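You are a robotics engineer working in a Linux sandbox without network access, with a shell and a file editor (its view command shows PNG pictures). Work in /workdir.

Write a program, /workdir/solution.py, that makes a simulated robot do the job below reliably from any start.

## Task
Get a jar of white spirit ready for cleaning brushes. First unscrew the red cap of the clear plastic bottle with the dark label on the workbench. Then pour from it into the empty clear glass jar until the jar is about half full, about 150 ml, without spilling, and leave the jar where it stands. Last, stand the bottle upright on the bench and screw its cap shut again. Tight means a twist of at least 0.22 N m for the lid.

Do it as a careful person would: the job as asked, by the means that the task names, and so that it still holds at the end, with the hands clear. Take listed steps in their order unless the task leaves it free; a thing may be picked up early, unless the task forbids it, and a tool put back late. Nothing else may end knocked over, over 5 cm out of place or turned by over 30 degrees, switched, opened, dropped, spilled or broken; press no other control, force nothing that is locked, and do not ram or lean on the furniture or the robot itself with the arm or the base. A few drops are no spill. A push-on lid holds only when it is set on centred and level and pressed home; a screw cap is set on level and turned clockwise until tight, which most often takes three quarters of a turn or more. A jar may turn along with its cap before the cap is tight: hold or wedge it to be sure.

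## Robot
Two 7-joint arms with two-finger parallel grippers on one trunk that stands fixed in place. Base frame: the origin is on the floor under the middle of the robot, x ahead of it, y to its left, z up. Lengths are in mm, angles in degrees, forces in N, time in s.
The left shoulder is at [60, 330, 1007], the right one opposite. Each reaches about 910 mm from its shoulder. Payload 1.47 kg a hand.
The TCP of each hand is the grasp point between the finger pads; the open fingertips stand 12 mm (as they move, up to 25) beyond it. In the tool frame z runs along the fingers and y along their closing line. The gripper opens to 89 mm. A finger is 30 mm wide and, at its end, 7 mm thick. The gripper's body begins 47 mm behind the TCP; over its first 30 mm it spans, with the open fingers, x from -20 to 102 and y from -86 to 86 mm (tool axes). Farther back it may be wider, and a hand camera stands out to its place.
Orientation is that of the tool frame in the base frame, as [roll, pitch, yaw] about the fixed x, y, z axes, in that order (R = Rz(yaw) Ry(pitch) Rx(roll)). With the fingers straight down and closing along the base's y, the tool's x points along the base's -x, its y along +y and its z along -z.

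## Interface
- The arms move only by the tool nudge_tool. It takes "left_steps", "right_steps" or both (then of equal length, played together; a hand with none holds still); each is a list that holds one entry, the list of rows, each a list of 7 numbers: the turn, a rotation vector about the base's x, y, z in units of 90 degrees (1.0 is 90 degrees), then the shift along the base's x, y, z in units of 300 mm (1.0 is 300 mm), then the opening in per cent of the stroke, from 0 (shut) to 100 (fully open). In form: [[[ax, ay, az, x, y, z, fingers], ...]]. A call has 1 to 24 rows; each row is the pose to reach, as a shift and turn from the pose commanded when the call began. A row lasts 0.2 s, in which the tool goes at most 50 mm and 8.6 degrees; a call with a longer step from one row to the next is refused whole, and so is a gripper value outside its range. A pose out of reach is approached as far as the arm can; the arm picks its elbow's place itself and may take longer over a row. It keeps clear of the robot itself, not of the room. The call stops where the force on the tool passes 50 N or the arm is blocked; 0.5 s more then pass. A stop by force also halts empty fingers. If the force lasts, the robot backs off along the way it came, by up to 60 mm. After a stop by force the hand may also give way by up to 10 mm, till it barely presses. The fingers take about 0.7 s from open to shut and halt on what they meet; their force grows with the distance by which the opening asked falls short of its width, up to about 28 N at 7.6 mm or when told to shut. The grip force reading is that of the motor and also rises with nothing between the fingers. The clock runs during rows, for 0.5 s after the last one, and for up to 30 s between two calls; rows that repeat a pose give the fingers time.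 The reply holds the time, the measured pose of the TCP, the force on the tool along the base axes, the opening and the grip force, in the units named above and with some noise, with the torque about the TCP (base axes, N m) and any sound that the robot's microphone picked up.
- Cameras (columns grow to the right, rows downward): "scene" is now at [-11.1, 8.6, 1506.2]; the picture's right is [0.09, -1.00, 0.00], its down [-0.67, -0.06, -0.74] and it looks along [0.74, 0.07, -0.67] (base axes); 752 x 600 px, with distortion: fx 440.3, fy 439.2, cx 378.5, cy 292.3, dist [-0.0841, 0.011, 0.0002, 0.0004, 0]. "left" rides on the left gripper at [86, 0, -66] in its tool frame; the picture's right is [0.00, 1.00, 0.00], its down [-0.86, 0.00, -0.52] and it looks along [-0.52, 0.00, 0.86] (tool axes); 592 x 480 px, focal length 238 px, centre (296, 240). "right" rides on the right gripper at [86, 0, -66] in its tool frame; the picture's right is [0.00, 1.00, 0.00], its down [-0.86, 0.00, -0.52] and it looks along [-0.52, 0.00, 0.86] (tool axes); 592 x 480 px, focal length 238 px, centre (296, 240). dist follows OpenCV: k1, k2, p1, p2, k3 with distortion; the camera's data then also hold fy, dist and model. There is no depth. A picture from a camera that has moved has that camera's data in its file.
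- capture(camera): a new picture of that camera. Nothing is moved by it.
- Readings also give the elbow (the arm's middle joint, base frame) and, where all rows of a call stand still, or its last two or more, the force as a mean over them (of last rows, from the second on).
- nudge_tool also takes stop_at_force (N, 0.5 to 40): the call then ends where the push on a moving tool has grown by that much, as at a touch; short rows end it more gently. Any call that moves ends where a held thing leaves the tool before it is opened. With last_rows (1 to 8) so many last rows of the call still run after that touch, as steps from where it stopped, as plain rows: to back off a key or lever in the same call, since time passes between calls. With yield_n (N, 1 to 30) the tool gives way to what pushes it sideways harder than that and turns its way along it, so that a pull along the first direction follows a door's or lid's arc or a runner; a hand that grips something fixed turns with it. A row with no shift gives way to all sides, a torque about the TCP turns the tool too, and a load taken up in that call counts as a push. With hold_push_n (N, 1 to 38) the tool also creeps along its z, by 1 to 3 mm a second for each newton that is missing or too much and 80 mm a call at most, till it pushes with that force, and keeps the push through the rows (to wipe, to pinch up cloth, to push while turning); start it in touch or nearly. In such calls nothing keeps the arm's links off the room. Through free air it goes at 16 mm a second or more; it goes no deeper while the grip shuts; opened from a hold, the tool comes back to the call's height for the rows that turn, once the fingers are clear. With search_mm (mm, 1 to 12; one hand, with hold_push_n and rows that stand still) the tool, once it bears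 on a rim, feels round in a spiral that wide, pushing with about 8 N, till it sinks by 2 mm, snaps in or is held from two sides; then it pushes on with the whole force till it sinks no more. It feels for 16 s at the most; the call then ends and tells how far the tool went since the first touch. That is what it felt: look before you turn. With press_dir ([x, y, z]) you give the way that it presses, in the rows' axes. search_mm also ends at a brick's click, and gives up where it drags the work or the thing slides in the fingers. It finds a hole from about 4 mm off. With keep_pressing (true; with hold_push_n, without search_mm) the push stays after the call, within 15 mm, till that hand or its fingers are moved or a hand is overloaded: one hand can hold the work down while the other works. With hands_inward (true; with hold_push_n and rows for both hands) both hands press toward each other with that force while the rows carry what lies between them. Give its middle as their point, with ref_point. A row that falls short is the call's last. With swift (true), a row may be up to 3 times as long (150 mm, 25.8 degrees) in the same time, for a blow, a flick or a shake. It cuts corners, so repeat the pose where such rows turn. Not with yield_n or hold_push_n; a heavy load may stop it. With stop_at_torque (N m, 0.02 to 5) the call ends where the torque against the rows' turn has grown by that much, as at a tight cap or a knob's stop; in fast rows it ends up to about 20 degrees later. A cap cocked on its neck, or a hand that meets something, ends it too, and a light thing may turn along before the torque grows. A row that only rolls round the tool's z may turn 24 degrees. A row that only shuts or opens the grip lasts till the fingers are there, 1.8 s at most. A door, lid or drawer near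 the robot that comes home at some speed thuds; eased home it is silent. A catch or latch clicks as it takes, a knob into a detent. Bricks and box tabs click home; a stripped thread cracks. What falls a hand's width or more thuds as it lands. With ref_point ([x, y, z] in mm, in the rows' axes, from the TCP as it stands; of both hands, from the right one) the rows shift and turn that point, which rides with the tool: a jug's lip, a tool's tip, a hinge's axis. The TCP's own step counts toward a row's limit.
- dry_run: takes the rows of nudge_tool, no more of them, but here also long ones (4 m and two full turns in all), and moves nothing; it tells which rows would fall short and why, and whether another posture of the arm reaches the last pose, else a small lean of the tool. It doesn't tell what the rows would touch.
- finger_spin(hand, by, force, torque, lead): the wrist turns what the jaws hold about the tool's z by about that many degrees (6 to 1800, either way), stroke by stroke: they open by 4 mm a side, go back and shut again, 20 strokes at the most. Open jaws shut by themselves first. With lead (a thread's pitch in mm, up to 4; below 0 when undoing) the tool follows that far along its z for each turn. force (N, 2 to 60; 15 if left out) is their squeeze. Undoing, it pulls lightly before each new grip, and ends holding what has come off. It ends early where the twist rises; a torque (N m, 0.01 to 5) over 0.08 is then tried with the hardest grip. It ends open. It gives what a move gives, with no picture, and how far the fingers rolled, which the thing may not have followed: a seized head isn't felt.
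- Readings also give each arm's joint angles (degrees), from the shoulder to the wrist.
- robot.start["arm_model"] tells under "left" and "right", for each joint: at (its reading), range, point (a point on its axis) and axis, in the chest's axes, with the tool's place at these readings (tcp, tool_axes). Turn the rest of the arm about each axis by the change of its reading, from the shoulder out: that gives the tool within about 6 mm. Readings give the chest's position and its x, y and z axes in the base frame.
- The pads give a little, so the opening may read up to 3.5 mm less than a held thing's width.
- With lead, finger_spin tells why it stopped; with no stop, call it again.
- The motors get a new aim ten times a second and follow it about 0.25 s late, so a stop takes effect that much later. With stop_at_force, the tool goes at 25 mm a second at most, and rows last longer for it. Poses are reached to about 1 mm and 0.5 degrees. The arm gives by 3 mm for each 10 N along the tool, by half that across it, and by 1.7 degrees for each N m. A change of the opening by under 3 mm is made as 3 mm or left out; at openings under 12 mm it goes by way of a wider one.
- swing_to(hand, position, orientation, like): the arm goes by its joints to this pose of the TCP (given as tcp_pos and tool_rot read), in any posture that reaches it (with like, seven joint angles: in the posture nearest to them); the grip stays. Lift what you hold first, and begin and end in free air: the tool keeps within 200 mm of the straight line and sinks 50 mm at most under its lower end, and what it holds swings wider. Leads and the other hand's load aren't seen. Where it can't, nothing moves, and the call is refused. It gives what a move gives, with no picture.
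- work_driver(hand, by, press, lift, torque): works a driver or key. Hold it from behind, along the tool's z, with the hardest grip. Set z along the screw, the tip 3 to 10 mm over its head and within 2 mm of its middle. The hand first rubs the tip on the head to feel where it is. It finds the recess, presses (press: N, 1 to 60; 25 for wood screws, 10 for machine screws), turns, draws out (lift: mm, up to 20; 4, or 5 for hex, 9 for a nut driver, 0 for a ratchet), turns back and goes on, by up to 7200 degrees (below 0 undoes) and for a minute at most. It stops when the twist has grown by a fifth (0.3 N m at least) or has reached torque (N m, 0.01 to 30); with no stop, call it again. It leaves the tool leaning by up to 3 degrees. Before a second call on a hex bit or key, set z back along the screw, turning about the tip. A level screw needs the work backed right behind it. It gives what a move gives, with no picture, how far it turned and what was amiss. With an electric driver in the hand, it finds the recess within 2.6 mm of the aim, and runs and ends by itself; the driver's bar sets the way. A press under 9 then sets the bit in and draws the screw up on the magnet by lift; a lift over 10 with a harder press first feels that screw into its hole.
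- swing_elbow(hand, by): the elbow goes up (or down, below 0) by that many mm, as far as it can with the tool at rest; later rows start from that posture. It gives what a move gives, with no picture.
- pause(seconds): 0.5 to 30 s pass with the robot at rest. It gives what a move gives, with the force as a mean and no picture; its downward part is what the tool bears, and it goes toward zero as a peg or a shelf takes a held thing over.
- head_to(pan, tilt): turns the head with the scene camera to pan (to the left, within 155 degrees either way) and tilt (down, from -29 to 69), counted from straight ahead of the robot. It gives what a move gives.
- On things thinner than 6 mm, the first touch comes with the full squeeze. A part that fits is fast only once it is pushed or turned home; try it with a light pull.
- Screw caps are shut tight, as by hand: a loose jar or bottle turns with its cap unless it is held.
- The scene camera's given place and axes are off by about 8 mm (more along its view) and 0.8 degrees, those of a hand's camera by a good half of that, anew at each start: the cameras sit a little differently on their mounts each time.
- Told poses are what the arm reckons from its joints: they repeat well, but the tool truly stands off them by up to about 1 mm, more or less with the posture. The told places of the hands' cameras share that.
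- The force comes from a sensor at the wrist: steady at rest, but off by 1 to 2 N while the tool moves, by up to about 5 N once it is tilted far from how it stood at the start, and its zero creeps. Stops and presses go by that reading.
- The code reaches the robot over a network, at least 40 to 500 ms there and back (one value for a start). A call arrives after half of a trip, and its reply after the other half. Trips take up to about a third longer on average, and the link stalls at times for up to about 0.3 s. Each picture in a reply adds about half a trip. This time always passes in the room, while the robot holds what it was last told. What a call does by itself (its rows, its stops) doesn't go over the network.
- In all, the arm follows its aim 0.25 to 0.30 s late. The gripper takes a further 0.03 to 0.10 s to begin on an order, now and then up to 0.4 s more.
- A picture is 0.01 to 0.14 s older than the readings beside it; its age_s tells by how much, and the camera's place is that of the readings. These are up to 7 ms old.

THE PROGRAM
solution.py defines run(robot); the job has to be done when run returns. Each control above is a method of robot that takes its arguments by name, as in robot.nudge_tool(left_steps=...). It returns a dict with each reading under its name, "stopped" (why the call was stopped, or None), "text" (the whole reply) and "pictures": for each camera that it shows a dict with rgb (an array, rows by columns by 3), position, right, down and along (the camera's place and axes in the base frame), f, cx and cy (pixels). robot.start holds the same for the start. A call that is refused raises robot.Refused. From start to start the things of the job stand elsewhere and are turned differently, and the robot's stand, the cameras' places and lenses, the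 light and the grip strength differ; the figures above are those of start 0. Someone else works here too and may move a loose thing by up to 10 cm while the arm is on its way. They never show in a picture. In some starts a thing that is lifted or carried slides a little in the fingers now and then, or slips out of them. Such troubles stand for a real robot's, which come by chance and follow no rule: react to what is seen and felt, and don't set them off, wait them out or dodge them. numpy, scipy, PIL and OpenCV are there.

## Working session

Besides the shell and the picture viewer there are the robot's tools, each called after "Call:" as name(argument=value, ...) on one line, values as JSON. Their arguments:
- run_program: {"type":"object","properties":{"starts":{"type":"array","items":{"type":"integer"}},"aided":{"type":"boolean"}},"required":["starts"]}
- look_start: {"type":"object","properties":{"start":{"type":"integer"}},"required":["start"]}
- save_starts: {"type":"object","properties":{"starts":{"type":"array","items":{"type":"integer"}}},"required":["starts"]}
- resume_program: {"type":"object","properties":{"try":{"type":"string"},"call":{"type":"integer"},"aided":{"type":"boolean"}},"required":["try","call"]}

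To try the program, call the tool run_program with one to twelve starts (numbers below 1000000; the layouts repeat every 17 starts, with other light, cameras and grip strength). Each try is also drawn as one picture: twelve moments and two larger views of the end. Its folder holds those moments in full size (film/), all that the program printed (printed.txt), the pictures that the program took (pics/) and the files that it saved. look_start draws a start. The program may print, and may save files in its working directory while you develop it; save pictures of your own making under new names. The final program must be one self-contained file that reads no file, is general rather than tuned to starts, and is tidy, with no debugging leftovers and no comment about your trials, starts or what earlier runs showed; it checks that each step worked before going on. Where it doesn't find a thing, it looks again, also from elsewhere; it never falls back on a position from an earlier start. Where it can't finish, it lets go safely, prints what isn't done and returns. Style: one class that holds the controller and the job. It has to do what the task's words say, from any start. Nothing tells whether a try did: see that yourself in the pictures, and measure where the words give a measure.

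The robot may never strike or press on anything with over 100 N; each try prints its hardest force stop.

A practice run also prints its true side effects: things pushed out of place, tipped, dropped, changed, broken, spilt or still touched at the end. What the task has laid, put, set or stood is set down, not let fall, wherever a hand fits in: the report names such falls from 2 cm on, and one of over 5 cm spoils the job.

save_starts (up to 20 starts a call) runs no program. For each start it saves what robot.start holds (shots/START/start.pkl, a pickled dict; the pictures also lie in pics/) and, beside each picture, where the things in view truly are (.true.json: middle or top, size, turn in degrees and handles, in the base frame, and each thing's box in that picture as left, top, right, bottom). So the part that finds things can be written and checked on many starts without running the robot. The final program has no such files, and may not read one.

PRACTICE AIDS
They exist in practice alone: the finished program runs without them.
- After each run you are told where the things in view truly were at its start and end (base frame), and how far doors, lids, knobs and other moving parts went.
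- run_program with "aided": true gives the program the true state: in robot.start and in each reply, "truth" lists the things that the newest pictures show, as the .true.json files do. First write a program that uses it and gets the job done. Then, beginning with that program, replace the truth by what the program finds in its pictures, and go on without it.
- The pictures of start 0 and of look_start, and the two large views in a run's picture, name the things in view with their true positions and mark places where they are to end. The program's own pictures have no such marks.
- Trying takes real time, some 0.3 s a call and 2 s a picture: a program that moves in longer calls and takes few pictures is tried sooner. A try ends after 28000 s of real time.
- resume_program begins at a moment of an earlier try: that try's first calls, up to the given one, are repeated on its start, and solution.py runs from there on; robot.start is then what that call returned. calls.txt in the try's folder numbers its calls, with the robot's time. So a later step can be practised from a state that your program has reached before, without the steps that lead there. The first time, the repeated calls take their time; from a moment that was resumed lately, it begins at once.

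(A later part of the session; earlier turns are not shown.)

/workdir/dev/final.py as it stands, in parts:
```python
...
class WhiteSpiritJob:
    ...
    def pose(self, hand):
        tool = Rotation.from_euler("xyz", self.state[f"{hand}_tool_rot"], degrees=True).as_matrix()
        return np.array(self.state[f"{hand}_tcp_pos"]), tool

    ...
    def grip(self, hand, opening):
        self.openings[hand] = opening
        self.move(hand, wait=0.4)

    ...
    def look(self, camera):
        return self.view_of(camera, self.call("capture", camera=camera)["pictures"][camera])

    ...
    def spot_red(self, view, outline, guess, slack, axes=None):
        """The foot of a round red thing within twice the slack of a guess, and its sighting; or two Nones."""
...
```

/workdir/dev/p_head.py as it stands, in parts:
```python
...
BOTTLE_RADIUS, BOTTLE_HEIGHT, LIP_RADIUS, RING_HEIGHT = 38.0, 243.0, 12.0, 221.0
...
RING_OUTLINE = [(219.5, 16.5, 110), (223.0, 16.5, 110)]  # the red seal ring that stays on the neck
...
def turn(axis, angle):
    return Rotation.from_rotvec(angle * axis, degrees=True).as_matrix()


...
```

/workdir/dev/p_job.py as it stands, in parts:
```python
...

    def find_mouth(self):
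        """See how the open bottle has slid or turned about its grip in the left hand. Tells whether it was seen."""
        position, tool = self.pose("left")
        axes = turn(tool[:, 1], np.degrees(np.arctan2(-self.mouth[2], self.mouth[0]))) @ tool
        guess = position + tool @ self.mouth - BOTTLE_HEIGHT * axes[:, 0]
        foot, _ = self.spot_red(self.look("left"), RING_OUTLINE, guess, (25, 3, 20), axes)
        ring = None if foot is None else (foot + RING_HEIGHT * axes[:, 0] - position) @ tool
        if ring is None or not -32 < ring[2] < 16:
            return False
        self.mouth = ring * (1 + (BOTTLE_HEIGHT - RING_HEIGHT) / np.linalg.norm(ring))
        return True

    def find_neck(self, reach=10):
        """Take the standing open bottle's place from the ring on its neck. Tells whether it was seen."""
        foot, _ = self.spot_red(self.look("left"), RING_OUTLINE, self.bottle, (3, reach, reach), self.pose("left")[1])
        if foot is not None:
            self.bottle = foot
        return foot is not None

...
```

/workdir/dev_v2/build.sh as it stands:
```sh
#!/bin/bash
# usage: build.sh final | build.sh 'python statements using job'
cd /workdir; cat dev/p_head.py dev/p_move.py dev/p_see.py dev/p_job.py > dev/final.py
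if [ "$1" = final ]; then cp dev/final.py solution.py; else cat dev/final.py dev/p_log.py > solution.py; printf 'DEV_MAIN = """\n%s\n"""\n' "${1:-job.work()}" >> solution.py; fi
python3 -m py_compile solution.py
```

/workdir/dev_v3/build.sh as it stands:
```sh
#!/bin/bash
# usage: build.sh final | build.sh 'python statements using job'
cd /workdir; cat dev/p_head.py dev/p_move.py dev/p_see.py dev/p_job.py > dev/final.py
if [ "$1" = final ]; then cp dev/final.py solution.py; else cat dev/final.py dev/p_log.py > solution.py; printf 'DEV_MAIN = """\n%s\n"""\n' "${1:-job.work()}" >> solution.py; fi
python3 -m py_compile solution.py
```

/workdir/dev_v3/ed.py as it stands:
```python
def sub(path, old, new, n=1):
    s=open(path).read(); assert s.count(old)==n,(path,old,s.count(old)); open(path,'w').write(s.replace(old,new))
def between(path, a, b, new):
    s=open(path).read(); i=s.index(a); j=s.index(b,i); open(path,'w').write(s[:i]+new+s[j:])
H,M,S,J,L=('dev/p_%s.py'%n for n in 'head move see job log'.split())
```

View /tmp/a.png

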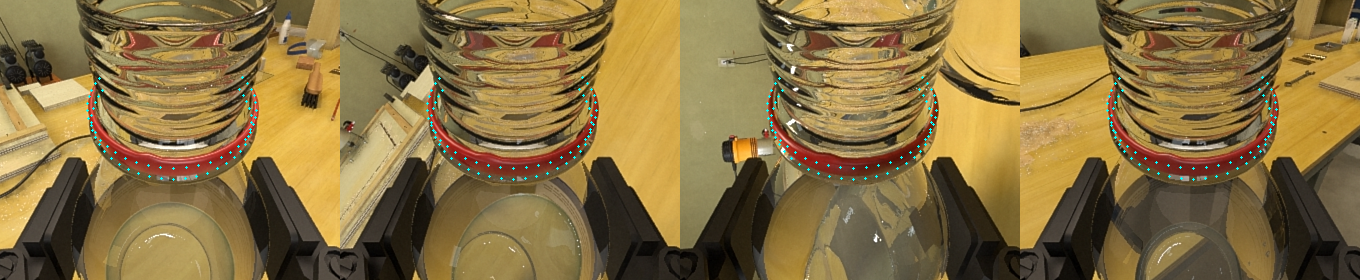

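```bash
cd /workdir && python3 - <<'E'
import sys; sys.path.insert(0,'dev')
from ed import *
between(J,"    def find_mouth(","    def find_neck",'''    def find_mouth(self):
        """See how the open bottle has slid and turned about its grip in the left hand."""
        view, (position, tool) = self.look("left"), self.pose("left")
        for _ in range(2):
            axes = turn(tool[:, 1], np.degrees(np.arctan2(-self.mouth[2], self.mouth[0]))) @ tool
            guess = position + tool @ self.mouth - BOTTLE_HEIGHT * axes[:, 0]
            foot, _ = self.spot_red(view, RING_OUTLINE, guess, (25, 3, 20), axes)
            ring = None if foot is None else (foot + RING_HEIGHT * axes[:, 0] - position) @ tool
            if ring is None or not -32 < ring[2] < 16:
                return False
            self.mouth = ring * (1 + (BOTTLE_HEIGHT - RING_HEIGHT) / np.linalg.norm(ring))
        return True

''')
sub(J,'''about its grip in the left hand."""''','''about its grip in the left hand. Tells whether it was seen."""''')
E
for h in 110 102 95; do sed -i -E "s/RING_OUTLINE = \[\(219.5, 16.5, [0-9]+\), \(223.0, 16.5, [0-9]+\)\]/RING_OUTLINE = [(219.5, 16.5, $h), (223.0, 16.5, $h)]/" dev/p_head.py; dev/build.sh; echo half $h; python3 dev/t_reg.py 010 011 012 | tail -4 | cut -c1-330; done
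```

```text
half 110
neck 98 [-0.   0.9  0.4] [4.3 4.1 0.7] [31.4 28.7  2.5] missed []
   worst [('010_start4/122_left', [31.0, -29.0, -0.0]), ('010_start4/054_left', [25.0, -22.0, -1.0]), ('010_start11/109_left', [-2.0, 5.0, 1.0]), ('010_start15/107_left', [-3.0, -4.0, 1.0])]
ring 122 [ 0.  -0.2  0.6] [0.9 0.9 2.7] [ 3.2  2.6 14.5] missed ['010_start4/053_left', '010_start4/121_left', '012_start17/063_left', '012_start17/118_left']
   worst [('011_start5/122_left', [3.0, 3.0, -14.0]), ('012_start42/086_left', [3.0, -1.0, 9.0]), ('011_start23/108_left', [3.0, -1.0, 8.0]), ('011_start5/117_left', [1.0, 1.0, 7.0])]
half 102
neck 98 [0.  0.9 0.4] [4.4 4.2 0.7] [32.  29.2  2.5] missed []
   worst [('010_start4/122_left', [32.0, -29.0, -0.0]), ('010_start4/054_left', [26.0, -23.0, -1.0]), ('010_start11/109_left', [-1.0, 5.0, 1.0]), ('010_start15/107_left', [-3.0, -4.0, 1.0])]
ring 123 [ 0.1 -0.2  0.6] [0.8 0.9 2.8] [ 2.7  2.7 17.5] missed ['010_start4/053_left', '010_start4/121_left', '012_start17/118_left']
   worst [('011_start5/122_left', [2.0, 3.0, -18.0]), ('012_start42/086_left', [3.0, -1.0, 8.0]), ('011_start5/117_left', [1.0, 1.0, 8.0]), ('011_start23/108_left', [2.0, -1.0, 8.0])]
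half 95
neck 98 [0.1 0.8 0.4] [4.4 4.2 0.7] [32.3 29.5  2.5] missed []
   worst [('010_start4/122_left', [32.0, -29.0, -0.0]), ('010_start4/054_left', [26.0, -23.0, -1.0]), ('010_start11/109_left', [-1.0, 5.0, 1.0]), ('010_start15/107_left', [-3.0, -4.0, 1.0])]
ring 123 [ 0.1 -0.2  0.6] [0.9 0.9 2.8] [ 2.5  2.7 17.6] missed ['010_start4/053_left', '010_start4/121_left', '012_start17/118_left']
   worst [('011_start5/122_left', [2.0, 3.0, -18.0]), ('012_start42/086_left', [2.0, -1.0, 8.0]), ('011_start5/117_left', [2.0, 1.0, 8.0]), ('011_start23/108_left', [2.0, -1.0, 8.0])]
```

```bash
cd /workdir && sed -i -E "s/RING_OUTLINE = \[\(219.5, 16.5, [0-9]+\), \(223.0, 16.5, [0-9]+\)\]/RING_OUTLINE = [(219.5, 16.5, 100), (223.0, 16.5, 100)]/" dev/p_head.py; cat > /tmp/drop.txt <<'E'
job.grip("right", 60.); job.grip("right", 0.); job.carried["right"] = None
E
dev/build.sh "$(cat /tmp/res17.txt /tmp/drop.txt /tmp/tail.txt)"
```

```text
(no output)
```

Call:
resume_program(try="012_start17", call=101, aided=true)

```text
start 17: the program ran to its end; ended at 530 s after 286 calls; force stops 0; side effects: white spirit/cap on the floor; picture: runs/014_start17/film.png
truly, at the start (base frame, mm): white spirit bottle middle [841.0, -271.0, 901.0], turned -157.0 degrees; brush jar middle [646.0, 0.0, 834.0], turned -163.0 degrees
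truly, at the end (base frame, mm): white spirit bottle middle [705.0, 400.0, 901.0], turned -105.0 degrees; brush jar middle [646.0, 0.0, 834.0], turned -163.0 degrees
58, 18]
#280 [11s] t=508.5 nudge_tool left p=[680.2, 402.0, 1122.8] F=[0.3, 2.6, -3.3] w=73.1/88.9 q=[50, 55, -90, 125, -23, -71, 70]
#281 [11s] t=514.0 nudge_tool left p=[680.1, 401.6, 1055.4] F=[0.0, 2.4, -3.2] w=73.1/88.9 q=[46, 62, -82, 127, -13, -76, 67]
#282 [10s] t=519.6 nudge_tool left p=[680.1, 401.0, 988.8] F=[0.2, 2.5, -3.1] w=73.1/88.9 q=[43, 69, -73, 127, -3, -80, 64]
#283 [8s] t=524.5 nudge_tool left p=[680.5, 400.9, 938.5] F=[0.5, 2.0, -1.9] w=73.1/88.9 q=[40, 75, -66, 125, 4, -82, 62] STOP: stopped in row 21 (left hand): the force on the tool changed by as much as was asked
#284 [3s] t=525.9 nudge_tool left p=[680.5, 400.9, 938.5] F=[0.14, 2.23, -1.2] w=88.9/88.9 q=[40, 75, -66, 125, 4, -82, 62]
#285 [2s] t=527.2 nudge_tool left p=[609.9, 400.5, 938.2] F=[0.4, 2.5, -1.1] w=88.9/88.9 q=[44, 73, -66, 138, 5, -92, 62]
#286 [4s] t=530.4 nudge_tool left p=[679.2, 400.5, 1188.9] F=[0.2, 2.7, -1.1] w=88.9/88.9 q=[53, 50, -98, 120, -33, -66, 75]
closed False
real end 16:14:28
```

```bash
cd /workdir; wc -l dev/p_*.py; cat dev/build.sh; cat dev/p_head.py dev/p_move.py
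```

```text
   90 dev/p_head.py
  618 dev/p_job.py
   50 dev/p_log.py
  104 dev/p_move.py
  255 dev/p_see.py
 1117 total
#!/bin/bash
# usage: build.sh final | build.sh 'python statements using job'
cd /workdir; cat dev/p_head.py dev/p_move.py dev/p_see.py dev/p_job.py > dev/final.py
if [ "$1" = final ]; then cp dev/final.py solution.py; else cat dev/final.py dev/p_log.py > solution.py; printf 'DEV_MAIN = """\n%s\n"""\n' "${1:-job.work()}" >> solution.py; fi
python3 -m py_compile solution.py
"""Uncap the white spirit, pour about 150 ml of it into the glass jar, and cap it again.

The left hand holds the bottle by its body and pours. The right hand works the cap and keeps it
just over the bottle's place while the cameras watch the jar fill. Lengths are in mm, angles in degrees.
"""
import warnings

import cv2
import numpy as np
from scipy.ndimage import map_coordinates
from scipy.optimize import least_squares
from scipy.spatial.transform import Rotation

HANDS = ("left", "right")
UP = np.array([0.0, 0.0, 1.0])
ROW_SECONDS, ROWS_PER_CALL = 0.2, 24

# The things' shapes. A row of an outline is a height over the bottle's foot, the radius there, and
# how far round it shows from the side that faces a gripping hand.
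BOTTLE_RADIUS, BOTTLE_HEIGHT, LIP_RADIUS, RING_HEIGHT = 38.0, 243.0, 12.0, 221.0
BOTTLE_INSIDE = np.array([(2, 30), (9, 37.5), (145, 37.5), (160, 35.5), (170, 32), (210, 14.5), (243, 11.5)])
CAP_WIDTH = 35.0
CAPPED_OUTLINE = [(219.0, 17.2, 180), (243.0, 17.1, 180), (245.2, 16.0, 180), (246.0, 14.5, 180)]
CAP_OUTLINE = [(224.5, 17.2, 180)] + CAPPED_OUTLINE[1:]
LOOSE_OUTLINE = [(0.5, 17.0, 180), (21.0, 17.0, 180)]  # the cap by itself, either way up
RING_OUTLINE = [(219.5, 16.5, 100), (223.0, 16.5, 100)]  # the red seal ring that stays on the neck
JAR_RADIUS, JAR_HEIGHT, JAR_INNER_RADIUS, JAR_FLOOR = 37.0, 108.0, 34.5, 5.0
RIM_HEIGHT, RIM_RADIUS = 102.0, 31.5  # the dark line that the jar's neck shows in a picture
BOTTLE_NEWTONS, NEWTONS_PER_ML = 0.40, 0.00765

# Straight pieces of an open finger's silhouette in the tool frame, and samples on each.
FINGER_EDGES = [((15.0, 53.2, -18.0), (15.0, 53.2, -6.0), 8), ((15.0, 52.2, 2.0), (15.0, 52.2, 10.0), 6),
                ((15.0, 50.7, 11.9), (15.0, 47.3, 11.9), 4), ((11.0, 44.3, 11.0), (-10.0, 44.3, 11.0), 10),
                ((-13.8, 44.3, 8.0), (-13.8, 44.3, -20.0), 12)]

# Where the hands wait (position, azimuth, pitch), and postures there that are far from all joint limits.
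READY = {"left": ((680, 400, 1190), 0, 0), "right": ((520, -280, 1190), 20, 50)}
POSTURES = {"left": (54, 45, -96, 120, -33, -64, 70), "right": (-105, 52, 135, 122, -47, 61, 20)}
# Further places to look from: the right hand's (position, azimuth, pitch) and the head's (pan, tilt).
LOOKOUTS = [(((520, -60, 1230), 35, 50), (10, 42)), (((520, -450, 1230), 5, 45), (-15, 42)),
            (((640, -200, 1200), 25, 55), (0, 52))]

BODY_GRIP, CAP_GRIP = 130.0, 245.0  # heights of the two grips over the bottle's foot
LOOSE_GRIP = 26.0  # height of the grip on the cap alone, over the cap's lower face
CAP_OPENING = 60.0  # per cent: clear of the cap, and of the other hand's camera beside it
TARGET_ML, TOLERANCE_ML, ML_PER_DEGREE = 152.0, 15.0, 33.0
TIGHT_TORQUE, THREAD_LEAD = 0.35, 3.0
# The lip's way to the jar: tilt, height over the rim, and distance short of the jar's middle.
LIP_PATH = np.array([(0, 280, 135), (20, 222, 90), (40, 150, 50), (60, 70, 17), (75, 26, 10), (90, 17, 10)])


def heading(azimuth):
    angle = np.radians(azimuth)
    return np.stack([np.cos(angle), np.sin(angle), np.zeros_like(angle)], -1)


def bearing(vector):
    return np.degrees(np.arctan2(vector[..., 1], vector[..., 0]))


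def span(vector):
    """The level length of a vector."""
    return np.hypot(vector[..., 0], vector[..., 1])


def turn(axis, angle):
    return Rotation.from_rotvec(angle * axis, degrees=True).as_matrix()


def turn_between(tool, goal):
    return Rotation.from_matrix(goal @ tool.T).as_rotvec(degrees=True)


def facing(azimuth, pitch):
    """Tool axes with the fingers along an azimuth, pitched down, and the camera on top."""
    left = heading(azimuth + 90)
    return turn(left, pitch) @ np.column_stack([UP, -left, heading(azimuth)])


def circle(count):
    return heading(np.arange(count) * 360 / count)


def passing_distance(first, last, point):
    """How near the level lines from first to last come to a point."""
    line = (last - first)[..., :2]
    share = ((point - first)[..., :2] * line).sum(-1) / ((line ** 2).sum(-1) + 1e-9)
    return span(first + np.clip(share, 0, 1)[..., None] * (last - first) - point)


class WhiteSpiritJob:
    """The controller of the two arms and their cameras, and the job that they do."""

    def __init__(self, robot):
        self.robot, self.state = robot, dict(robot.start)
        self.aims = {hand: self.pose(hand) for hand in HANDS}
        self.openings = dict.fromkeys(HANDS, 100.0)
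        self.shoulders = {hand: np.add(self.state["chest position"], self.state["arm_model"][hand]["point"][0])
                          for hand in HANDS}
        self.mounts = {}  # corrections of the hand cameras' places
        self.bench = self.bottle = self.jar = None  # the bench's height, and the feet of the two things
        self.spots = self.room = None  # points on the bench, and how much bare bench lies round each
        self.azimuth = self.empty_force = None  # of the left hand's grip on the bottle
        self.fresh_mouth = np.array([BOTTLE_HEIGHT - BODY_GRIP, 0, 0])  # the bottle's mouth in the left tool's frame
        self.mouth = self.fresh_mouth  # the same after the bottle has slid in the fingers
        self.pour_way = None  # azimuth and slant of the pour
        self.cap_way, self.cap_in_hand = None, np.zeros(3)  # the cap's place to the neck and the hand as it came off
        self.carried = dict.fromkeys(HANDS)  # the height of each hand's grip on what it has lifted
        self.contents = self.amount = 0.0  # millilitres in the bottle at first, and in the jar

    # ------------------------------------------------------------------ moving

    def call(self, name, **arguments):
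        reply = getattr(self.robot, name)(**arguments)
        self.state.update(reply)
        return reply

    def pose(self, hand):
        tool = Rotation.from_euler("xyz", self.state[f"{hand}_tool_rot"], degrees=True).as_matrix()
        return np.array(self.state[f"{hand}_tcp_pos"]), tool

    def shifted(self, hand, shift):
        return self.aims[hand][0] + shift, self.aims[hand][1]

    def rows(self, hand, poses):
        position, tool = self.aims[hand]
        rows = [np.r_[turn_between(tool, t) / 90, (p - position) / 300, self.openings[hand]] for p, t in poses]
        return {f"{hand}_steps": [np.array(rows).tolist()]}

    def reaches(self, hand, *stops):
        return "fall short" not in self.call("dry_run", **self.rows(hand, stops))["text"]

    def move(self, hand, *stops, speed=220.0, turning=38.0, wait=0.0, **options):
        """Go in straight lines through the stops, after a wait. Tells whether a touch ended the move."""
        position, tool = self.aims[hand]
        poses = [self.aims[hand]] * round(wait / ROW_SECONDS)
        for goal, goal_tool in stops:
            shift, twist = goal - position, turn_between(tool, goal_tool)
            count = 1 + int(max(np.linalg.norm(shift) / speed, np.linalg.norm(twist) / turning) / ROW_SECONDS)
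            poses += [(position + share * shift, turn(twist, share) @ tool) for share in np.arange(1, count + 1) / count]
            position, tool = goal, goal_tool
        for first in range(0, len(poses), ROWS_PER_CALL):
            part = poses[first:first + ROWS_PER_CALL]
            stopped = self.call("nudge_tool", **self.rows(hand, part), **options)["stopped"]
            reached = self.pose(hand)
            short = (np.linalg.norm(reached[0] - part[-1][0]) > 8
                     or np.linalg.norm(turn_between(reached[1], part[-1][1])) > 4)
            self.aims[hand] = reached if stopped or short or "hold_push_n" in options else part[-1]
            if "(right hand): the held thing left" in (stopped or "") and self.carried["right"] == LOOSE_GRIP:
                print("The cap has slipped out of the fingers.")
                self.carried["right"] = None
                return self.move(hand, *stops, speed=speed, turning=turning, **options)
            if stopped and options:
                return True
            if stopped or short and not options:
                raise RuntimeError(f"the {hand} hand's move ended early: {stopped or 'out of reach'}")
        return False

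    def travel(self, hand, goal, height):
        """Go to a pose by way of a height over the bench that is clear of everything."""
        position, tool = self.aims[hand]
        rise, fall = (max(self.bench + height - p[2], 0) * UP for p in (position, goal[0]))
        self.move(hand, (position + rise, tool), (goal[0] + fall, goal[1]), goal)

    def swing(self, hand, position, azimuth, pitch):
        angles = Rotation.from_matrix(facing(azimuth, pitch)).as_euler("xyz", degrees=True)
        self.call("swing_to", hand=hand, position=list(position), orientation=angles.tolist(),
                  like=list(POSTURES[hand]))
        self.aims[hand] = self.pose(hand)

    def roll_wrist(self, hand, angle):
        """Roll the tool in place until the arm's last joint reads that angle."""
        position, tool = self.aims[hand]
        way = angle - self.state[f"{hand}_joint angles"][6]
        self.move(hand, *((position, turn(tool[:, 2], share * way) @ tool) for share in (0.5, 1)), turning=80)

    def grip(self, hand, opening):
        self.openings[hand] = opening
        self.move(hand, wait=0.4)

    def holds(self, hand, width):
        return self.openings[hand] == 0 and abs(self.state[f"{hand}_grip_width"] - width) < 0.2 * width

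    def load(self):
        """The downward force on the left hand at rest."""
        return -self.call("pause", seconds=0.5)["left_mean force"][2]

    def set_down(self, hand):
        """Lower what the hand carries until the bench bears it."""
        gap = self.aims[hand][0][2] - self.bench - self.carried[hand]
        if not self.move(hand, self.shifted(hand, -(gap + 25) * UP), speed=14, stop_at_force=5):
            raise RuntimeError("the bench was not felt under the hand's load")
        self.carried[hand] = None
```

```bash
cd /workdir; cat dev/p_job.py
```

```text
    # ------------------------------------------------------------------ getting hold of the bottle

    def lookouts(self):
        """Views by the right hand's and the head's cameras: from where they are, then from further places."""
        yield [self.look("right"), self.look("scene")]
        for pose, (pan, tilt) in LOOKOUTS:
            self.swing("right", *pose)
            self.call("head_to", pan=pan, tilt=tilt)
            yield [self.look("right"), self.look("scene")]

    def survey(self, views):
        """Find the bottle, the jar and the bare bench, looking from more places while one is missing."""
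        for more in self.lookouts():
            views = views + more
            bottle = self.search_bottle(views)
            if bottle is not None:
                self.bottle, self.bench = bottle, bottle[2]
                self.jar = self.search_jar(views)
                if self.jar is not None:
                    if "scene" not in self.mounts:
                        self.aim_scene_camera(next(view for view in views if view["camera"] == "scene"), 70)
                    return self.map_bench(views)
        raise RuntimeError("the bottle and the jar were not both found")

    def look_around(self):
        """Set the cameras right, bring the arms into their working postures and survey the bench."""
        pictures = self.state["pictures"]
        for hand in HANDS:
            self.calibrate(hand, pictures[hand])
        views = [self.view_of(camera, picture) for camera, picture in pictures.items()]
        for hand in HANDS:
            position, tool = self.aims[hand]
            self.move(hand, (np.array([position[0], READY[hand][0][1], 1230]), tool))
        for hand in HANDS:
            self.swing(hand, *READY[hand])
            if hand not in self.mounts:
                self.calibrate(hand, self.call("capture", camera=hand)["pictures"][hand])
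        self.survey(views)

    def check_bottle(self, hand, height_slack=0.3):
        """Look for the capped bottle near where it stood. Gives the sighting and how far it has moved."""
        view = self.look(hand)
        self.track_jar(view, 25)
        foot, sighting = self.spot_red(view, CAPPED_OUTLINE, self.bottle, (height_slack, 100, 100))
        if foot is None:
            raise RuntimeError("the bottle is not where it was")
        moved, self.bottle, self.bench = span(foot - self.bottle), foot, foot[2]
        return sighting, moved

    def workroom(self, feet):
        """For places of the bottle: the margin by which both hands can work there, and the left's azimuth."""
        left, right = (span(feet - self.shoulders[hand]) for hand in HANDS)
        beside_jar = self.jar + 250 * heading(bearing(self.jar - self.shoulders["left"]) + 100)
        pouring_room = passing_distance(self.jar, beside_jar, feet) - 170
        reach = np.min([left - 690, 838 - left, right - 400, 622 - right, pouring_room], axis=0)
        swerves = np.array([0, -6, 6, -12, 12])
        azimuths = bearing(feet - self.shoulders["left"])[:, None] + swerves
        lane = passing_distance(feet[:, None], feet[:, None] - 420 * heading(azimuths), self.jar) - 150
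        best = (np.minimum(lane, 25) - 0.1 * np.abs(swerves)).argmax(1)
        each = np.arange(len(feet))
        return np.minimum(reach, lane[each, best]), azimuths[each, best]

    def choose_station(self):
        """The nearest bare place where both hands can work on the bottle."""
        margins = np.minimum(self.workroom(self.spots)[0], self.room - 50)
        if margins.max() < 0:
            raise RuntimeError("there is no free place on the bench that both hands reach")
        best = (span(self.spots - self.bottle) - 100 * np.minimum(margins, 22)).argmin()
        return np.r_[self.spots[best, :2], self.bench]

    def way_round_jar(self, hand, reach, station):
        """A point by which the bottle can be carried low over bare bench to the station."""
        corners = self.spots[(self.room > 50) & (span(self.spots - self.shoulders[hand]) < reach)]
        gaps = np.minimum(*(passing_distance(end, corners, self.jar) for end in (self.bottle, station)))
        lengths = span(corners - self.bottle) + span(corners - station) + 0.05 * span(corners - station)
        wanted = min(BOTTLE_RADIUS + JAR_RADIUS + 45, span(self.bottle - self.jar) - 1)
        return np.r_[corners[(lengths + 100 * np.maximum(wanted - gaps, 0)).argmin(), :2], self.bench]

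    def fetch_bottle(self):
        """Carry the bottle by its cap, just over the bench, to where both hands can work on it."""
        hand = "right" if span(self.bottle - self.shoulders["right"]) < 885 else "left"
        reach = max(span(self.bottle - self.shoulders[hand]) + 15, 700 if hand == "right" else 850)
        pitch = np.interp(reach, (700, 850, 900), (55, 35, 20))

        def at(foot, back=0.0, lift=0.0):
            tool = facing(bearing(foot - self.shoulders[hand]), pitch)
            return foot + (CAP_GRIP + lift) * UP - back * tool[:, 2], tool

        self.openings[hand] = 100.0
        self.travel(hand, at(self.bottle, back=130), 290)
        if self.check_bottle(hand, 8)[1] > 25:
            return
        self.move(hand, at(self.bottle, back=55))
        if self.check_bottle(hand, 3)[1] > 12:
            return self.move(hand, self.shifted(hand, 70 * UP))
        self.move(hand, at(self.bottle), speed=100)
        self.grip(hand, 0.0)
        if not self.holds(hand, CAP_WIDTH):
            raise RuntimeError("the fingers missed the cap")
        self.track_jar(self.look("scene"), 25)
        station = self.choose_station()
        corner = self.way_round_jar(hand, reach, station)
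        self.carried[hand] = CAP_GRIP
        self.move(hand, at(self.bottle, lift=18), speed=60)
        self.move(hand, at(corner, lift=18), at(station, lift=18), speed=130, turning=20)
        self.set_down(hand)
        self.bottle = station
        self.grip(hand, 100.0)
        self.move(hand, at(station, back=50, lift=50))
        if hand == "left":
            self.swing(hand, *READY[hand])

    def over_bottle(self, height, pitch=90):
        """The right hand's pose straight above its grip on the cap."""
        return self.bottle + (CAP_GRIP + height) * UP, facing(bearing(self.bottle - self.shoulders["right"]), pitch)

    def at_body(self, back=0.0, lift=0.0):
        """The left hand's level pose that has the bottle's foot at its place, however it sits in the fingers."""
        tool, foot = facing(self.azimuth, 0), self.mouth * (1 - BOTTLE_HEIGHT / np.linalg.norm(self.mouth))
        return self.bottle + lift * UP - back * tool[:, 2] - tool @ foot, tool

    def sight_jar(self):
        """Take a close look at the jar with the right camera, and aim the head's camera by it."""
        for _ in range(3):
            line = self.jar - self.shoulders["right"]
            position = self.jar + 300 * UP - max(220, span(line) - 735) * heading(bearing(line))
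            self.travel("right", (position, facing(bearing(line), 45)), 300)
            seen = self.track_jar(self.look("right"), 0) is not None
            self.travel("right", self.over_bottle(70), 300)
            if not seen:
                raise RuntimeError("the jar is not where it was")
            if self.aim_scene_camera(self.look("scene"), 35):
                return

    def choose_grip(self, view):
        """Raise the left hand's grip as far as its camera needs to see the ring on the bottle's neck."""
        position, tool = self.pose("left")
        height, _, depth = (view["position"] - position) @ tool
        in_sight = height - np.tan(np.radians(11)) * (depth + RING_OUTLINE[0][1])
        self.mouth = self.fresh_mouth = np.array([BOTTLE_HEIGHT - max(BODY_GRIP, RING_HEIGHT - in_sight), 0, 0])

    def grip_body(self):
        """Take the capped bottle's body with the left hand, unless it turns out to stand elsewhere."""
        self.travel("right", self.over_bottle(70), 310)
        if self.check_bottle("right", 3)[1] > 30:
            return
        self.sight_jar()
        from_above, moved = self.check_bottle("right", 3)
        margins, azimuths = self.workroom(self.bottle[None])
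        if moved > 30 or margins[0] < 0:
            return
        self.azimuth = azimuths[0]
        self.move("left", self.at_body(back=150, lift=130), self.at_body(back=110))
        from_beside, moved = self.check_bottle("left", 5)
        if moved < 15:
            self.bottle = self.fit_outline([from_above, from_beside], CAPPED_OUTLINE, self.bottle, 50)[0]
            self.bench = self.jar[2] = self.bottle[2]
            self.choose_grip(from_beside[0])
            self.move("left", self.at_body(back=55), speed=150)
            if self.check_bottle("right")[1] < 8:
                self.move("left", self.at_body(), speed=90)
                self.empty_force = self.load()
                self.grip("left", 0.0)
                if not self.holds("left", 2 * BOTTLE_RADIUS):
                    raise RuntimeError("the fingers missed the bottle")
                return
        self.withdraw("left")

    def take_bottle(self):
        """Get the bottle into the left hand at a place where the right hand reaches its cap from above."""
        for _ in range(8):
            try:
                if self.workroom(self.bottle[None])[0][0] < 0:
                    self.fetch_bottle()
                else:
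                    self.grip_body()
            except RuntimeError as trouble:
                print(f"Looking again, as {trouble}.")
                for hand in HANDS[::-1]:
                    self.withdraw(hand)
                self.survey([])
            if self.holds("left", 2 * BOTTLE_RADIUS):
                return
        raise RuntimeError("the bottle could not be taken")

    def wait_aside(self, hand):
        self.travel(hand, (np.array(READY[hand][0], float), facing(*READY[hand][1:])), 310)

    def withdraw(self, hand):
        """Set down what the hand carries, let go, back out and return to the waiting pose."""
        if self.carried[hand] and self.state[f"{hand}_grip_width"] > 20:
            if self.carried[hand] == BODY_GRIP and self.tilt > 5:
                raise RuntimeError("the bottle would fall over if it were let go")
            if self.carried[hand] == LOOSE_GRIP:
                self.travel(hand, self.at_loose_cap(self.spare_spot() + 15 * UP), 300)
            self.set_down(hand)
        self.carried[hand] = None
        self.grip(hand, max(self.openings[hand], 100.0 if hand == "left" else CAP_OPENING))
        position, tool = self.aims[hand]
        if position[2] < self.bench + 275:
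            self.move(hand, (position - 70 * tool[:, 2], tool), speed=150)
        if hand == "right":
            self.roll_wrist(hand, POSTURES[hand][6])
        self.openings[hand] = 100.0
        self.wait_aside(hand)

    # ------------------------------------------------------------------ the cap

    def cap_offset(self, view):
        """Where the held cap sits in the right tool's frame."""
        position, tool = self.pose("right")
        axes = tool[:, ::-1] * [-1, 1, 1]
        foot, _ = self.spot_red(view, CAP_OUTLINE, position - CAP_GRIP * axes[:, 0], (8, 1, 8), axes)
        return None if foot is None else (foot + CAP_GRIP * axes[:, 0] - position) @ tool

    def grip_cap(self, height):
        """Come down on the cap that stands so high over its closed place, and shut the right hand's fingers."""
        self.openings["right"] = CAP_OPENING
        position, tool = self.over_bottle(height + 35)
        self.move("right", (position, tool))
        foot, _ = self.spot_red(self.look("right"), CAPPED_OUTLINE, self.bottle + height * UP, (0.3, 15, 15))
        if foot is None:
            raise RuntimeError("the cap is not seen on the bottle")
        self.move("right", *((foot + (CAP_GRIP + lift) * UP, tool) for lift in (25, 0)), speed=80)
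        self.grip("right", 0.0)
        if not self.holds("right", CAP_WIDTH):
            raise RuntimeError("the fingers missed the cap")

    def spin_cap(self, by, **options):
        reply = self.call("finger_spin", hand="right", by=by, lead=float(np.sign(by) * THREAD_LEAD), **options)
        self.aims["right"] = self.pose("right")
        if self.state["right_finger_force"] < 5:
            self.openings["right"] = CAP_OPENING
        return reply

    def cap_height(self):
        """Look at the neck past the open fingers. Gives how far the cap stands over its closed place, or None."""
        self.openings["right"] = CAP_OPENING
        self.move("right", (self.over_bottle(55)[0], self.aims["right"][1]), speed=100)
        self.roll_wrist("right", POSTURES["right"][6])
        foot, _ = self.spot_red(self.look("right"), CAPPED_OUTLINE, self.bottle, (15, 3, 3))
        return None if foot is None or foot[2] < self.bottle[2] - 6 else foot[2] - self.bottle[2]

    def unscrew(self):
        """Turn the cap off its thread and lift it. Gives the hand's place as the cap came free."""
        for _ in range(3):
            if "come off" in (self.spin_cap(-720, force=40)["stopped"] or ""):
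                seated, tool = self.aims["right"]
                self.carried["right"] = LOOSE_GRIP
                if not self.move("right", (seated + 12 * UP, tool), speed=25, stop_at_force=8):
                    self.move("right", (seated + 45 * UP, tool), speed=100)
                    return seated
                self.carried["right"] = None
                self.move("right", (seated, tool), speed=25)
        raise RuntimeError("the cap does not come off")

    def uncap(self, height=0.0):
        """Take the cap off the neck. The first time, note the way back onto it."""
        for _ in range(3):
            self.grip_cap(height)
            seated = self.unscrew()
            if self.cap_way is None:
                self.find_neck()
                self.cap_way = seated - self.bottle, self.aims["right"][1], self.state["right_joint angles"][6]
                offset = self.cap_offset(self.look("right"))
                self.cap_in_hand = np.zeros(3) if offset is None else offset
            height = None if self.holds("right", CAP_WIDTH) else self.cap_height()
            if height is None:
                return
        raise RuntimeError("the cap keeps slipping back onto the neck")

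    def seat_cap(self, search):
        """Set the held cap on the neck, feeling for the way in if it lands on the lip. Tells whether it sits."""
        offset, tool, wrist = self.cap_way
        self.roll_wrist("right", wrist)
        in_hand = self.cap_offset(self.look("right"))
        seated = self.bottle + offset - (0 if in_hand is None else tool @ (in_hand - self.cap_in_hand))
        self.move("right", (seated + 30 * UP, tool), (seated + 15 * UP, tool), speed=80)
        self.move("right", (seated - 6 * UP, tool), speed=10, stop_at_force=3)
        if self.holds("right", CAP_WIDTH) and self.aims["right"][0][2] > seated[2] + 4:
            self.move("right", wait=0.6, hold_push_n=8, search_mm=search)
< truncated lines 282-323 >
...    tool = facing(bearing(line), 50)
        else:
            tool = facing(bearing(foot - self.jar if span(foot - self.jar) < 160 else line), 90)
        return foot + LOOSE_GRIP * UP - back * tool[:, 2], tool

    def find_cap(self):
        for views in self.lookouts():
            for view in views:
                foot, _ = self.spot_red(view, LOOSE_OUTLINE, self.bottle, (1, 250, 250))
                if foot is not None:
                    return foot
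        raise RuntimeError("the cap is not seen on the bench")

    def pick_cap(self):
        """Take the cap off the bench. Tells whether it has its open side up."""
        foot = self.find_cap()
        self.openings["right"] = CAP_OPENING
        position, tool = self.at_loose_cap(foot, back=150)
        self.travel("right", (position, tool), 200)
        for back in (60, 0):
            view = self.look("right")
            foot, _ = self.spot_red(view, LOOSE_OUTLINE, foot, (2, 55, 55))
            if foot is None:
                raise RuntimeError("the cap is not where it was")
            if self.move("right", (foot + LOOSE_GRIP * UP - back * tool[:, 2], tool), stop_at_force=6):
                raise RuntimeError("something is in the way to the cap")
        self.grip("right", 0.0)
        if not self.holds("right", CAP_WIDTH):
            raise RuntimeError("the fingers missed the cap")
        self.carried["right"] = LOOSE_GRIP
        face = foot + LOOSE_OUTLINE[1][0] * UP + np.array([3, 6, 9, 12])[:, None, None] * circle(16)
        red = self.sample(view, self.redness(view), face)
        print("DEV face", np.percentile(red, [10, 25, 50, 90]))
        return np.percentile(red, 25) < 0.6 * np.percentile(red, 90)

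    def rest_cap(self):
        """Lower the cap onto the bottle's mouth and let go of it."""
        if not self.move("right", self.shifted("right", -50 * UP), speed=12, stop_at_force=3):
            raise RuntimeError("the bottle's mouth was not felt under the cap")
        self.carried["right"] = None
        self.grip("right", CAP_OPENING)

    def turn_cap_over(self):
        """Take the upturned cap off the bottle's mouth from the side, roll it over and put it on the neck."""
        azimuth, grip = self.azimuth + 105, self.bottle + (BOTTLE_HEIGHT + 6) * UP
        aside = grip + 50 * UP - 130 * heading(azimuth)
        first, halfway, last = (facing(azimuth, pitch) @ turn(UP, roll) for pitch, roll in ((20, 180), (0, 90), (-20, 0)))
        self.move("right", (aside + 60 * UP, self.over_bottle(0)[1]), (aside, first))
        self.move("right", (grip - 60 * first[:, 2], first), (grip, first), speed=80)
        self.grip("right", 0.0)
        if not self.holds("right", CAP_WIDTH):
            raise RuntimeError("the fingers missed the cap")
        self.carried["right"] = LOOSE_GRIP
        self.move("right", (grip + 25 * UP, first), (aside, first), (aside, halfway), (aside, last),
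                  (grip + 30 * UP, last), speed=100)
        self.rest_cap()
        self.move("right", self.shifted("right", 60 * UP), (aside + 60 * UP, halfway), speed=100)

    def fetch_cap(self):
        """With the bottle held out of the way, pick the cap off the bench; then put it loosely on the neck."""
        if not self.carried["left"]:
            self.lift_bottle()
        self.right_bottle()
        self.wait_aside("left")
        self.withdraw("right")
        upturned = self.pick_cap()
        pitch = np.degrees(np.arccos(self.aims["right"][1][2, 0]))
        self.travel("right", self.over_bottle(55, pitch), 300)
        if not self.holds("right", CAP_WIDTH):
            raise RuntimeError("the cap has slipped again")
        self.stand_bottle()
        self.move("right", self.over_bottle(55, pitch), self.over_bottle(40, pitch), speed=80)
        self.rest_cap()
        self.move("right", self.over_bottle(80, pitch), speed=100)
        if upturned:
            self.turn_cap_over()

    def regain_cap(self):
        """Get the cap into the right hand again, from the neck or from the bench."""
        for _ in range(4):
            if not self.carried["left"]:
                self.travel("right", self.over_bottle(55), 300)
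                height = self.cap_height()
                if height is not None:
                    self.uncap(height)
                if self.holds("right", CAP_WIDTH):
                    return
            if not self.attempt("fetching the cap", self.fetch_cap):
                self.withdraw("right")
        raise RuntimeError("the cap is lost")

    # ------------------------------------------------------------------ pouring

    @staticmethod
    def spilling_tilt(amount):
        """The tilt at which so many millilitres just reach the bottle's lip."""
        tilts, heights = np.arange(30.0, 100.0), np.arange(2.5, BOTTLE_HEIGHT)
        radii = np.interp(heights, *BOTTLE_INSIDE.T)
        surface = BOTTLE_INSIDE[-1, 1] - (BOTTLE_HEIGHT - heights) / np.tan(np.radians(tilts))[:, None]
        chord = np.clip(surface / radii, -1, 1)
        held = (radii ** 2 * (np.arccos(chord) - chord * np.sqrt(1 - chord ** 2))).sum(1) / 1000
        return np.interp(amount, held[::-1], tilts[::-1])

    def find_mouth(self):
        """See how the open bottle has slid and turned about its grip in the left hand. Tells whether it was seen."""
        view, (position, tool) = self.look("left"), self.pose("left")
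        for _ in range(2):
            axes = turn(tool[:, 1], np.degrees(np.arctan2(-self.mouth[2], self.mouth[0]))) @ tool
            guess = position + tool @ self.mouth - BOTTLE_HEIGHT * axes[:, 0]
            foot, _ = self.spot_red(view, RING_OUTLINE, guess, (25, 3, 20), axes)
            ring = None if foot is None else (foot + RING_HEIGHT * axes[:, 0] - position) @ tool
            if ring is None or not -32 < ring[2] < 16:
                return False
            self.mouth = ring * (1 + (BOTTLE_HEIGHT - RING_HEIGHT) / np.linalg.norm(ring))
        return True

    def find_neck(self, reach=10):
        """Take the standing open bottle's place from the ring on its neck. Tells whether it was seen."""
        foot, _ = self.spot_red(self.look("left"), RING_OUTLINE, self.bottle, (3, reach, reach), self.pose("left")[1])
        if foot is not None:
            self.bottle = foot
        return foot is not None

    @property
    def tilt(self):
        return np.degrees(np.arccos(np.clip(self.aims["left"][1][2, 0], -1, 1)))

    def pour_pose(self, tilt):
        """The left hand's pose with the bottle rolled to its right by tilt and the lip on its way to the jar."""
        azimuth, slant = self.pour_way
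        roll, onward = turn(heading(azimuth), tilt), heading(azimuth - 90)
        tool = roll @ facing(azimuth - slant, 0)
        rise, short = (np.interp(tilt, LIP_PATH[:, 0], LIP_PATH[:, column]) for column in (1, 2))
        lip = self.jar + (JAR_HEIGHT + rise) * UP - short * onward
        return lip - tool @ self.mouth - LIP_RADIUS * roll @ onward, tool

    def plan_pour(self):
        """Choose a way of pouring that the left arm can follow to the end."""
        line = self.jar - self.shoulders["left"]
        square = bearing(line) + np.degrees(np.arcsin(135 / span(line)))
        for swerve, slant in ((0, 22), (-15, 22), (15, 30), (0, 10), (-30, 15), (25, 35)):
            self.pour_way = square + swerve, slant
            if self.reaches("left", *map(self.pour_pose, (0, 20, 40, 60, 75, 90, 100))):
                return
        raise RuntimeError("the jar is out of the left hand's reach")

    def tilt_to(self, tilt, turning=25.0):
        tilts = np.linspace(self.tilt, tilt, 2 + int(abs(tilt - self.tilt) / (0.98 * ROW_SECONDS * turning)))[1:]
        self.move("left", *map(self.pour_pose, tilts), speed=150, turning=turning)

    def right_bottle(self):
        if not self.holds("left", 2 * BOTTLE_RADIUS):
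            raise RuntimeError("the bottle has slipped out of the fingers")
        if self.tilt > 1:
            self.tilt_to(0)

    def lift_bottle(self):
        """Take the open bottle out from under the right hand and lift it clear of the jar."""
        self.carried["left"] = BODY_GRIP
        self.move("left", self.shifted("left", 15 * UP), speed=60)
        self.move("left", self.at_body(back=110, lift=15), self.at_body(back=150, lift=JAR_HEIGHT + 40), speed=130)
        self.contents = (self.load() - self.empty_force - BOTTLE_NEWTONS) / NEWTONS_PER_ML

    def watch_jar(self):
        """A camera with a free view of the jar, and the jar's foot as that camera sees it."""
        view = self.look("scene")
        foot = self.track_jar(view, 12)
        if foot is not None and self.shows_wall(view, foot):
            return "scene", foot
        position, tool = self.aims["right"]
        way = bearing(tool[:, 0]) - bearing(self.jar - position) + 130
        self.roll_wrist("right", (self.state["right_joint angles"][6] + way + 170) % 360 - 170)
        closer = self.track_jar(self.look("right"), 20)
        return ("scene", foot) if closer is None else ("right", closer)

    def approach_jar(self, ready):
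        """Tilt the bottle up to the jar in stages, starting again if the jar moves. Gives what watch_jar gives."""
        for _ in range(4):
            self.right_bottle()
            planned = self.jar
            self.plan_pour()
            self.move("left", self.pour_pose(0), speed=200, turning=25)
            for tilt, turning in ((min(ready - 15, 40), 25), (ready, 15)):
                self.find_mouth()
                self.track_jar(self.look("scene"), 12)
                if span(self.jar - planned) < 30:
                    self.tilt_to(tilt, turning)
            if span(self.jar - planned) < 30:
                self.find_mouth()
                camera, foot = self.watch_jar()
                if foot is not None and span(self.jar - planned) < 30:
                    return camera, foot
        raise RuntimeError("the jar is not seen to stand under the bottle's lip")

    def fill(self, camera, foot, first):
        """Tilt on in small steps while watching the level, and back as it comes to the mark. Gives the last tilt."""
        self.tilt_to(first, turning=10)
        before, first_load = self.amount, self.load()

        def gauge(expected):
            weighed = before + (first_load + self.state["left_contact_force"][2]) / NEWTONS_PER_ML
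            expected = max(expected, weighed - 45)
            seen = self.seen_amount(self.look(camera), foot, expected)
            return expected if seen is None else seen

        amounts, gain = [before] * 2, 0.0
        while self.amount + 1.1 * gain < TARGET_ML and self.tilt < 108 and len(amounts) < 70:
            wanted = np.clip((TARGET_ML - self.amount) / 5, 6, 16)
            self.tilt_to(self.tilt + np.clip((2 * wanted - gain) / ML_PER_DEGREE, 0, 1))
            self.amount = gauge(self.amount + 0.9 * gain)
            amounts.append(self.amount)
            gain = max(amounts[-1] - amounts[-3], 0) / 2
        last = self.tilt
        self.tilt_to(last - 12)
        self.call("pause", seconds=1)
        self.amount = gauge(self.amount + 0.6 * gain)
        return last

    def pour(self):
        """Bring the bottle to the jar and pour until the jar holds the amount."""
        tilt = self.spilling_tilt(self.contents - self.amount)
        camera, foot = self.approach_jar(tilt - 2)
        for _ in range(3):
            tilt = self.fill(camera, foot, tilt - 1)
            if self.amount > TARGET_ML - TOLERANCE_ML:
                return
        raise RuntimeError(f"only about {self.amount:.0f} ml came out of the bottle")

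    def return_bottle(self):
        """Right the bottle, stand it at its place under the right hand and let it settle."""
        self.right_bottle()
        self.track_jar(self.look("scene"), 25)
        if self.workroom(self.bottle[None])[0][0] < -15:
            self.bottle = self.choose_station()
            self.azimuth = self.workroom(self.bottle[None])[1][0]
            self.move("right", (self.over_bottle(55)[0], self.aims["right"][1]), speed=120)
        self.move("left", self.at_body(back=150, lift=JAR_HEIGHT + 45), speed=200, turning=25)
        self.find_mouth()
        self.move("left", self.at_body(back=110, lift=45), speed=130)
        self.find_mouth()
        self.move("left", self.at_body(back=80, lift=18), self.at_body(lift=18), speed=130)
        self.set_down("left")
        self.grip("left", 100.0)
        self.mouth = self.fresh_mouth

    def hold_bottle(self):
        """Take the standing open bottle by its body again, backing off while its neck is not seen."""
        self.grip("left", 100.0)
        for step in (55, 60, 60):
            self.move("left", self.shifted("left", -step * heading(self.azimuth)), speed=120)
            if self.find_neck(60):
                self.move("left", self.at_body(back=55), speed=120)
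                if self.find_neck():
                    self.move("left", self.at_body(), speed=90)
                    self.grip("left", 0.0)
                    break
        if not self.holds("left", 2 * BOTTLE_RADIUS):
            raise RuntimeError("the standing bottle could not be taken again")

    def stand_bottle(self):
        """Have the open bottle stand on the bench, held by the left hand, with its neck's place known."""
        if self.carried["left"]:
            self.return_bottle()
        if not self.holds("left", 2 * BOTTLE_RADIUS):
            self.hold_bottle()
        self.find_neck()

    # ------------------------------------------------------------------ the job

    def attempt(self, what, step, tries=1):
        """Carry out a step of the job, and say so if it fails. Tells whether it worked."""
        for left in reversed(range(tries)):
            try:
                step()
                return True
            except (RuntimeError, self.robot.Refused) as trouble:
                print(f"{'Trying again' if left else 'Not done'}: {what}, as {trouble}.")
        return False

    def work(self):
        poured = closed = False
        if (self.attempt("finding the things", self.look_around) and self.attempt("taking the bottle", self.take_bottle)
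                and self.attempt("unscrewing the cap", self.uncap)):
            poured = (self.attempt("lifting the bottle", self.lift_bottle)
                      and self.attempt("pouring", self.pour, tries=2))
            closed = self.attempt("closing the bottle", self.close_bottle, tries=3)
            if self.carried["left"]:
                self.attempt("standing the bottle", self.return_bottle, tries=2)
        for hand in HANDS[::-1]:
            self.attempt(f"clearing the {hand} hand", lambda: self.withdraw(hand), tries=2)
        print(f"The job is {'done' if poured and closed else 'not done'}. The jar holds about {self.amount:.0f} ml.")


def run(robot):
    warnings.filterwarnings("ignore", message="Gimbal lock")
    WhiteSpiritJob(robot).work()
```

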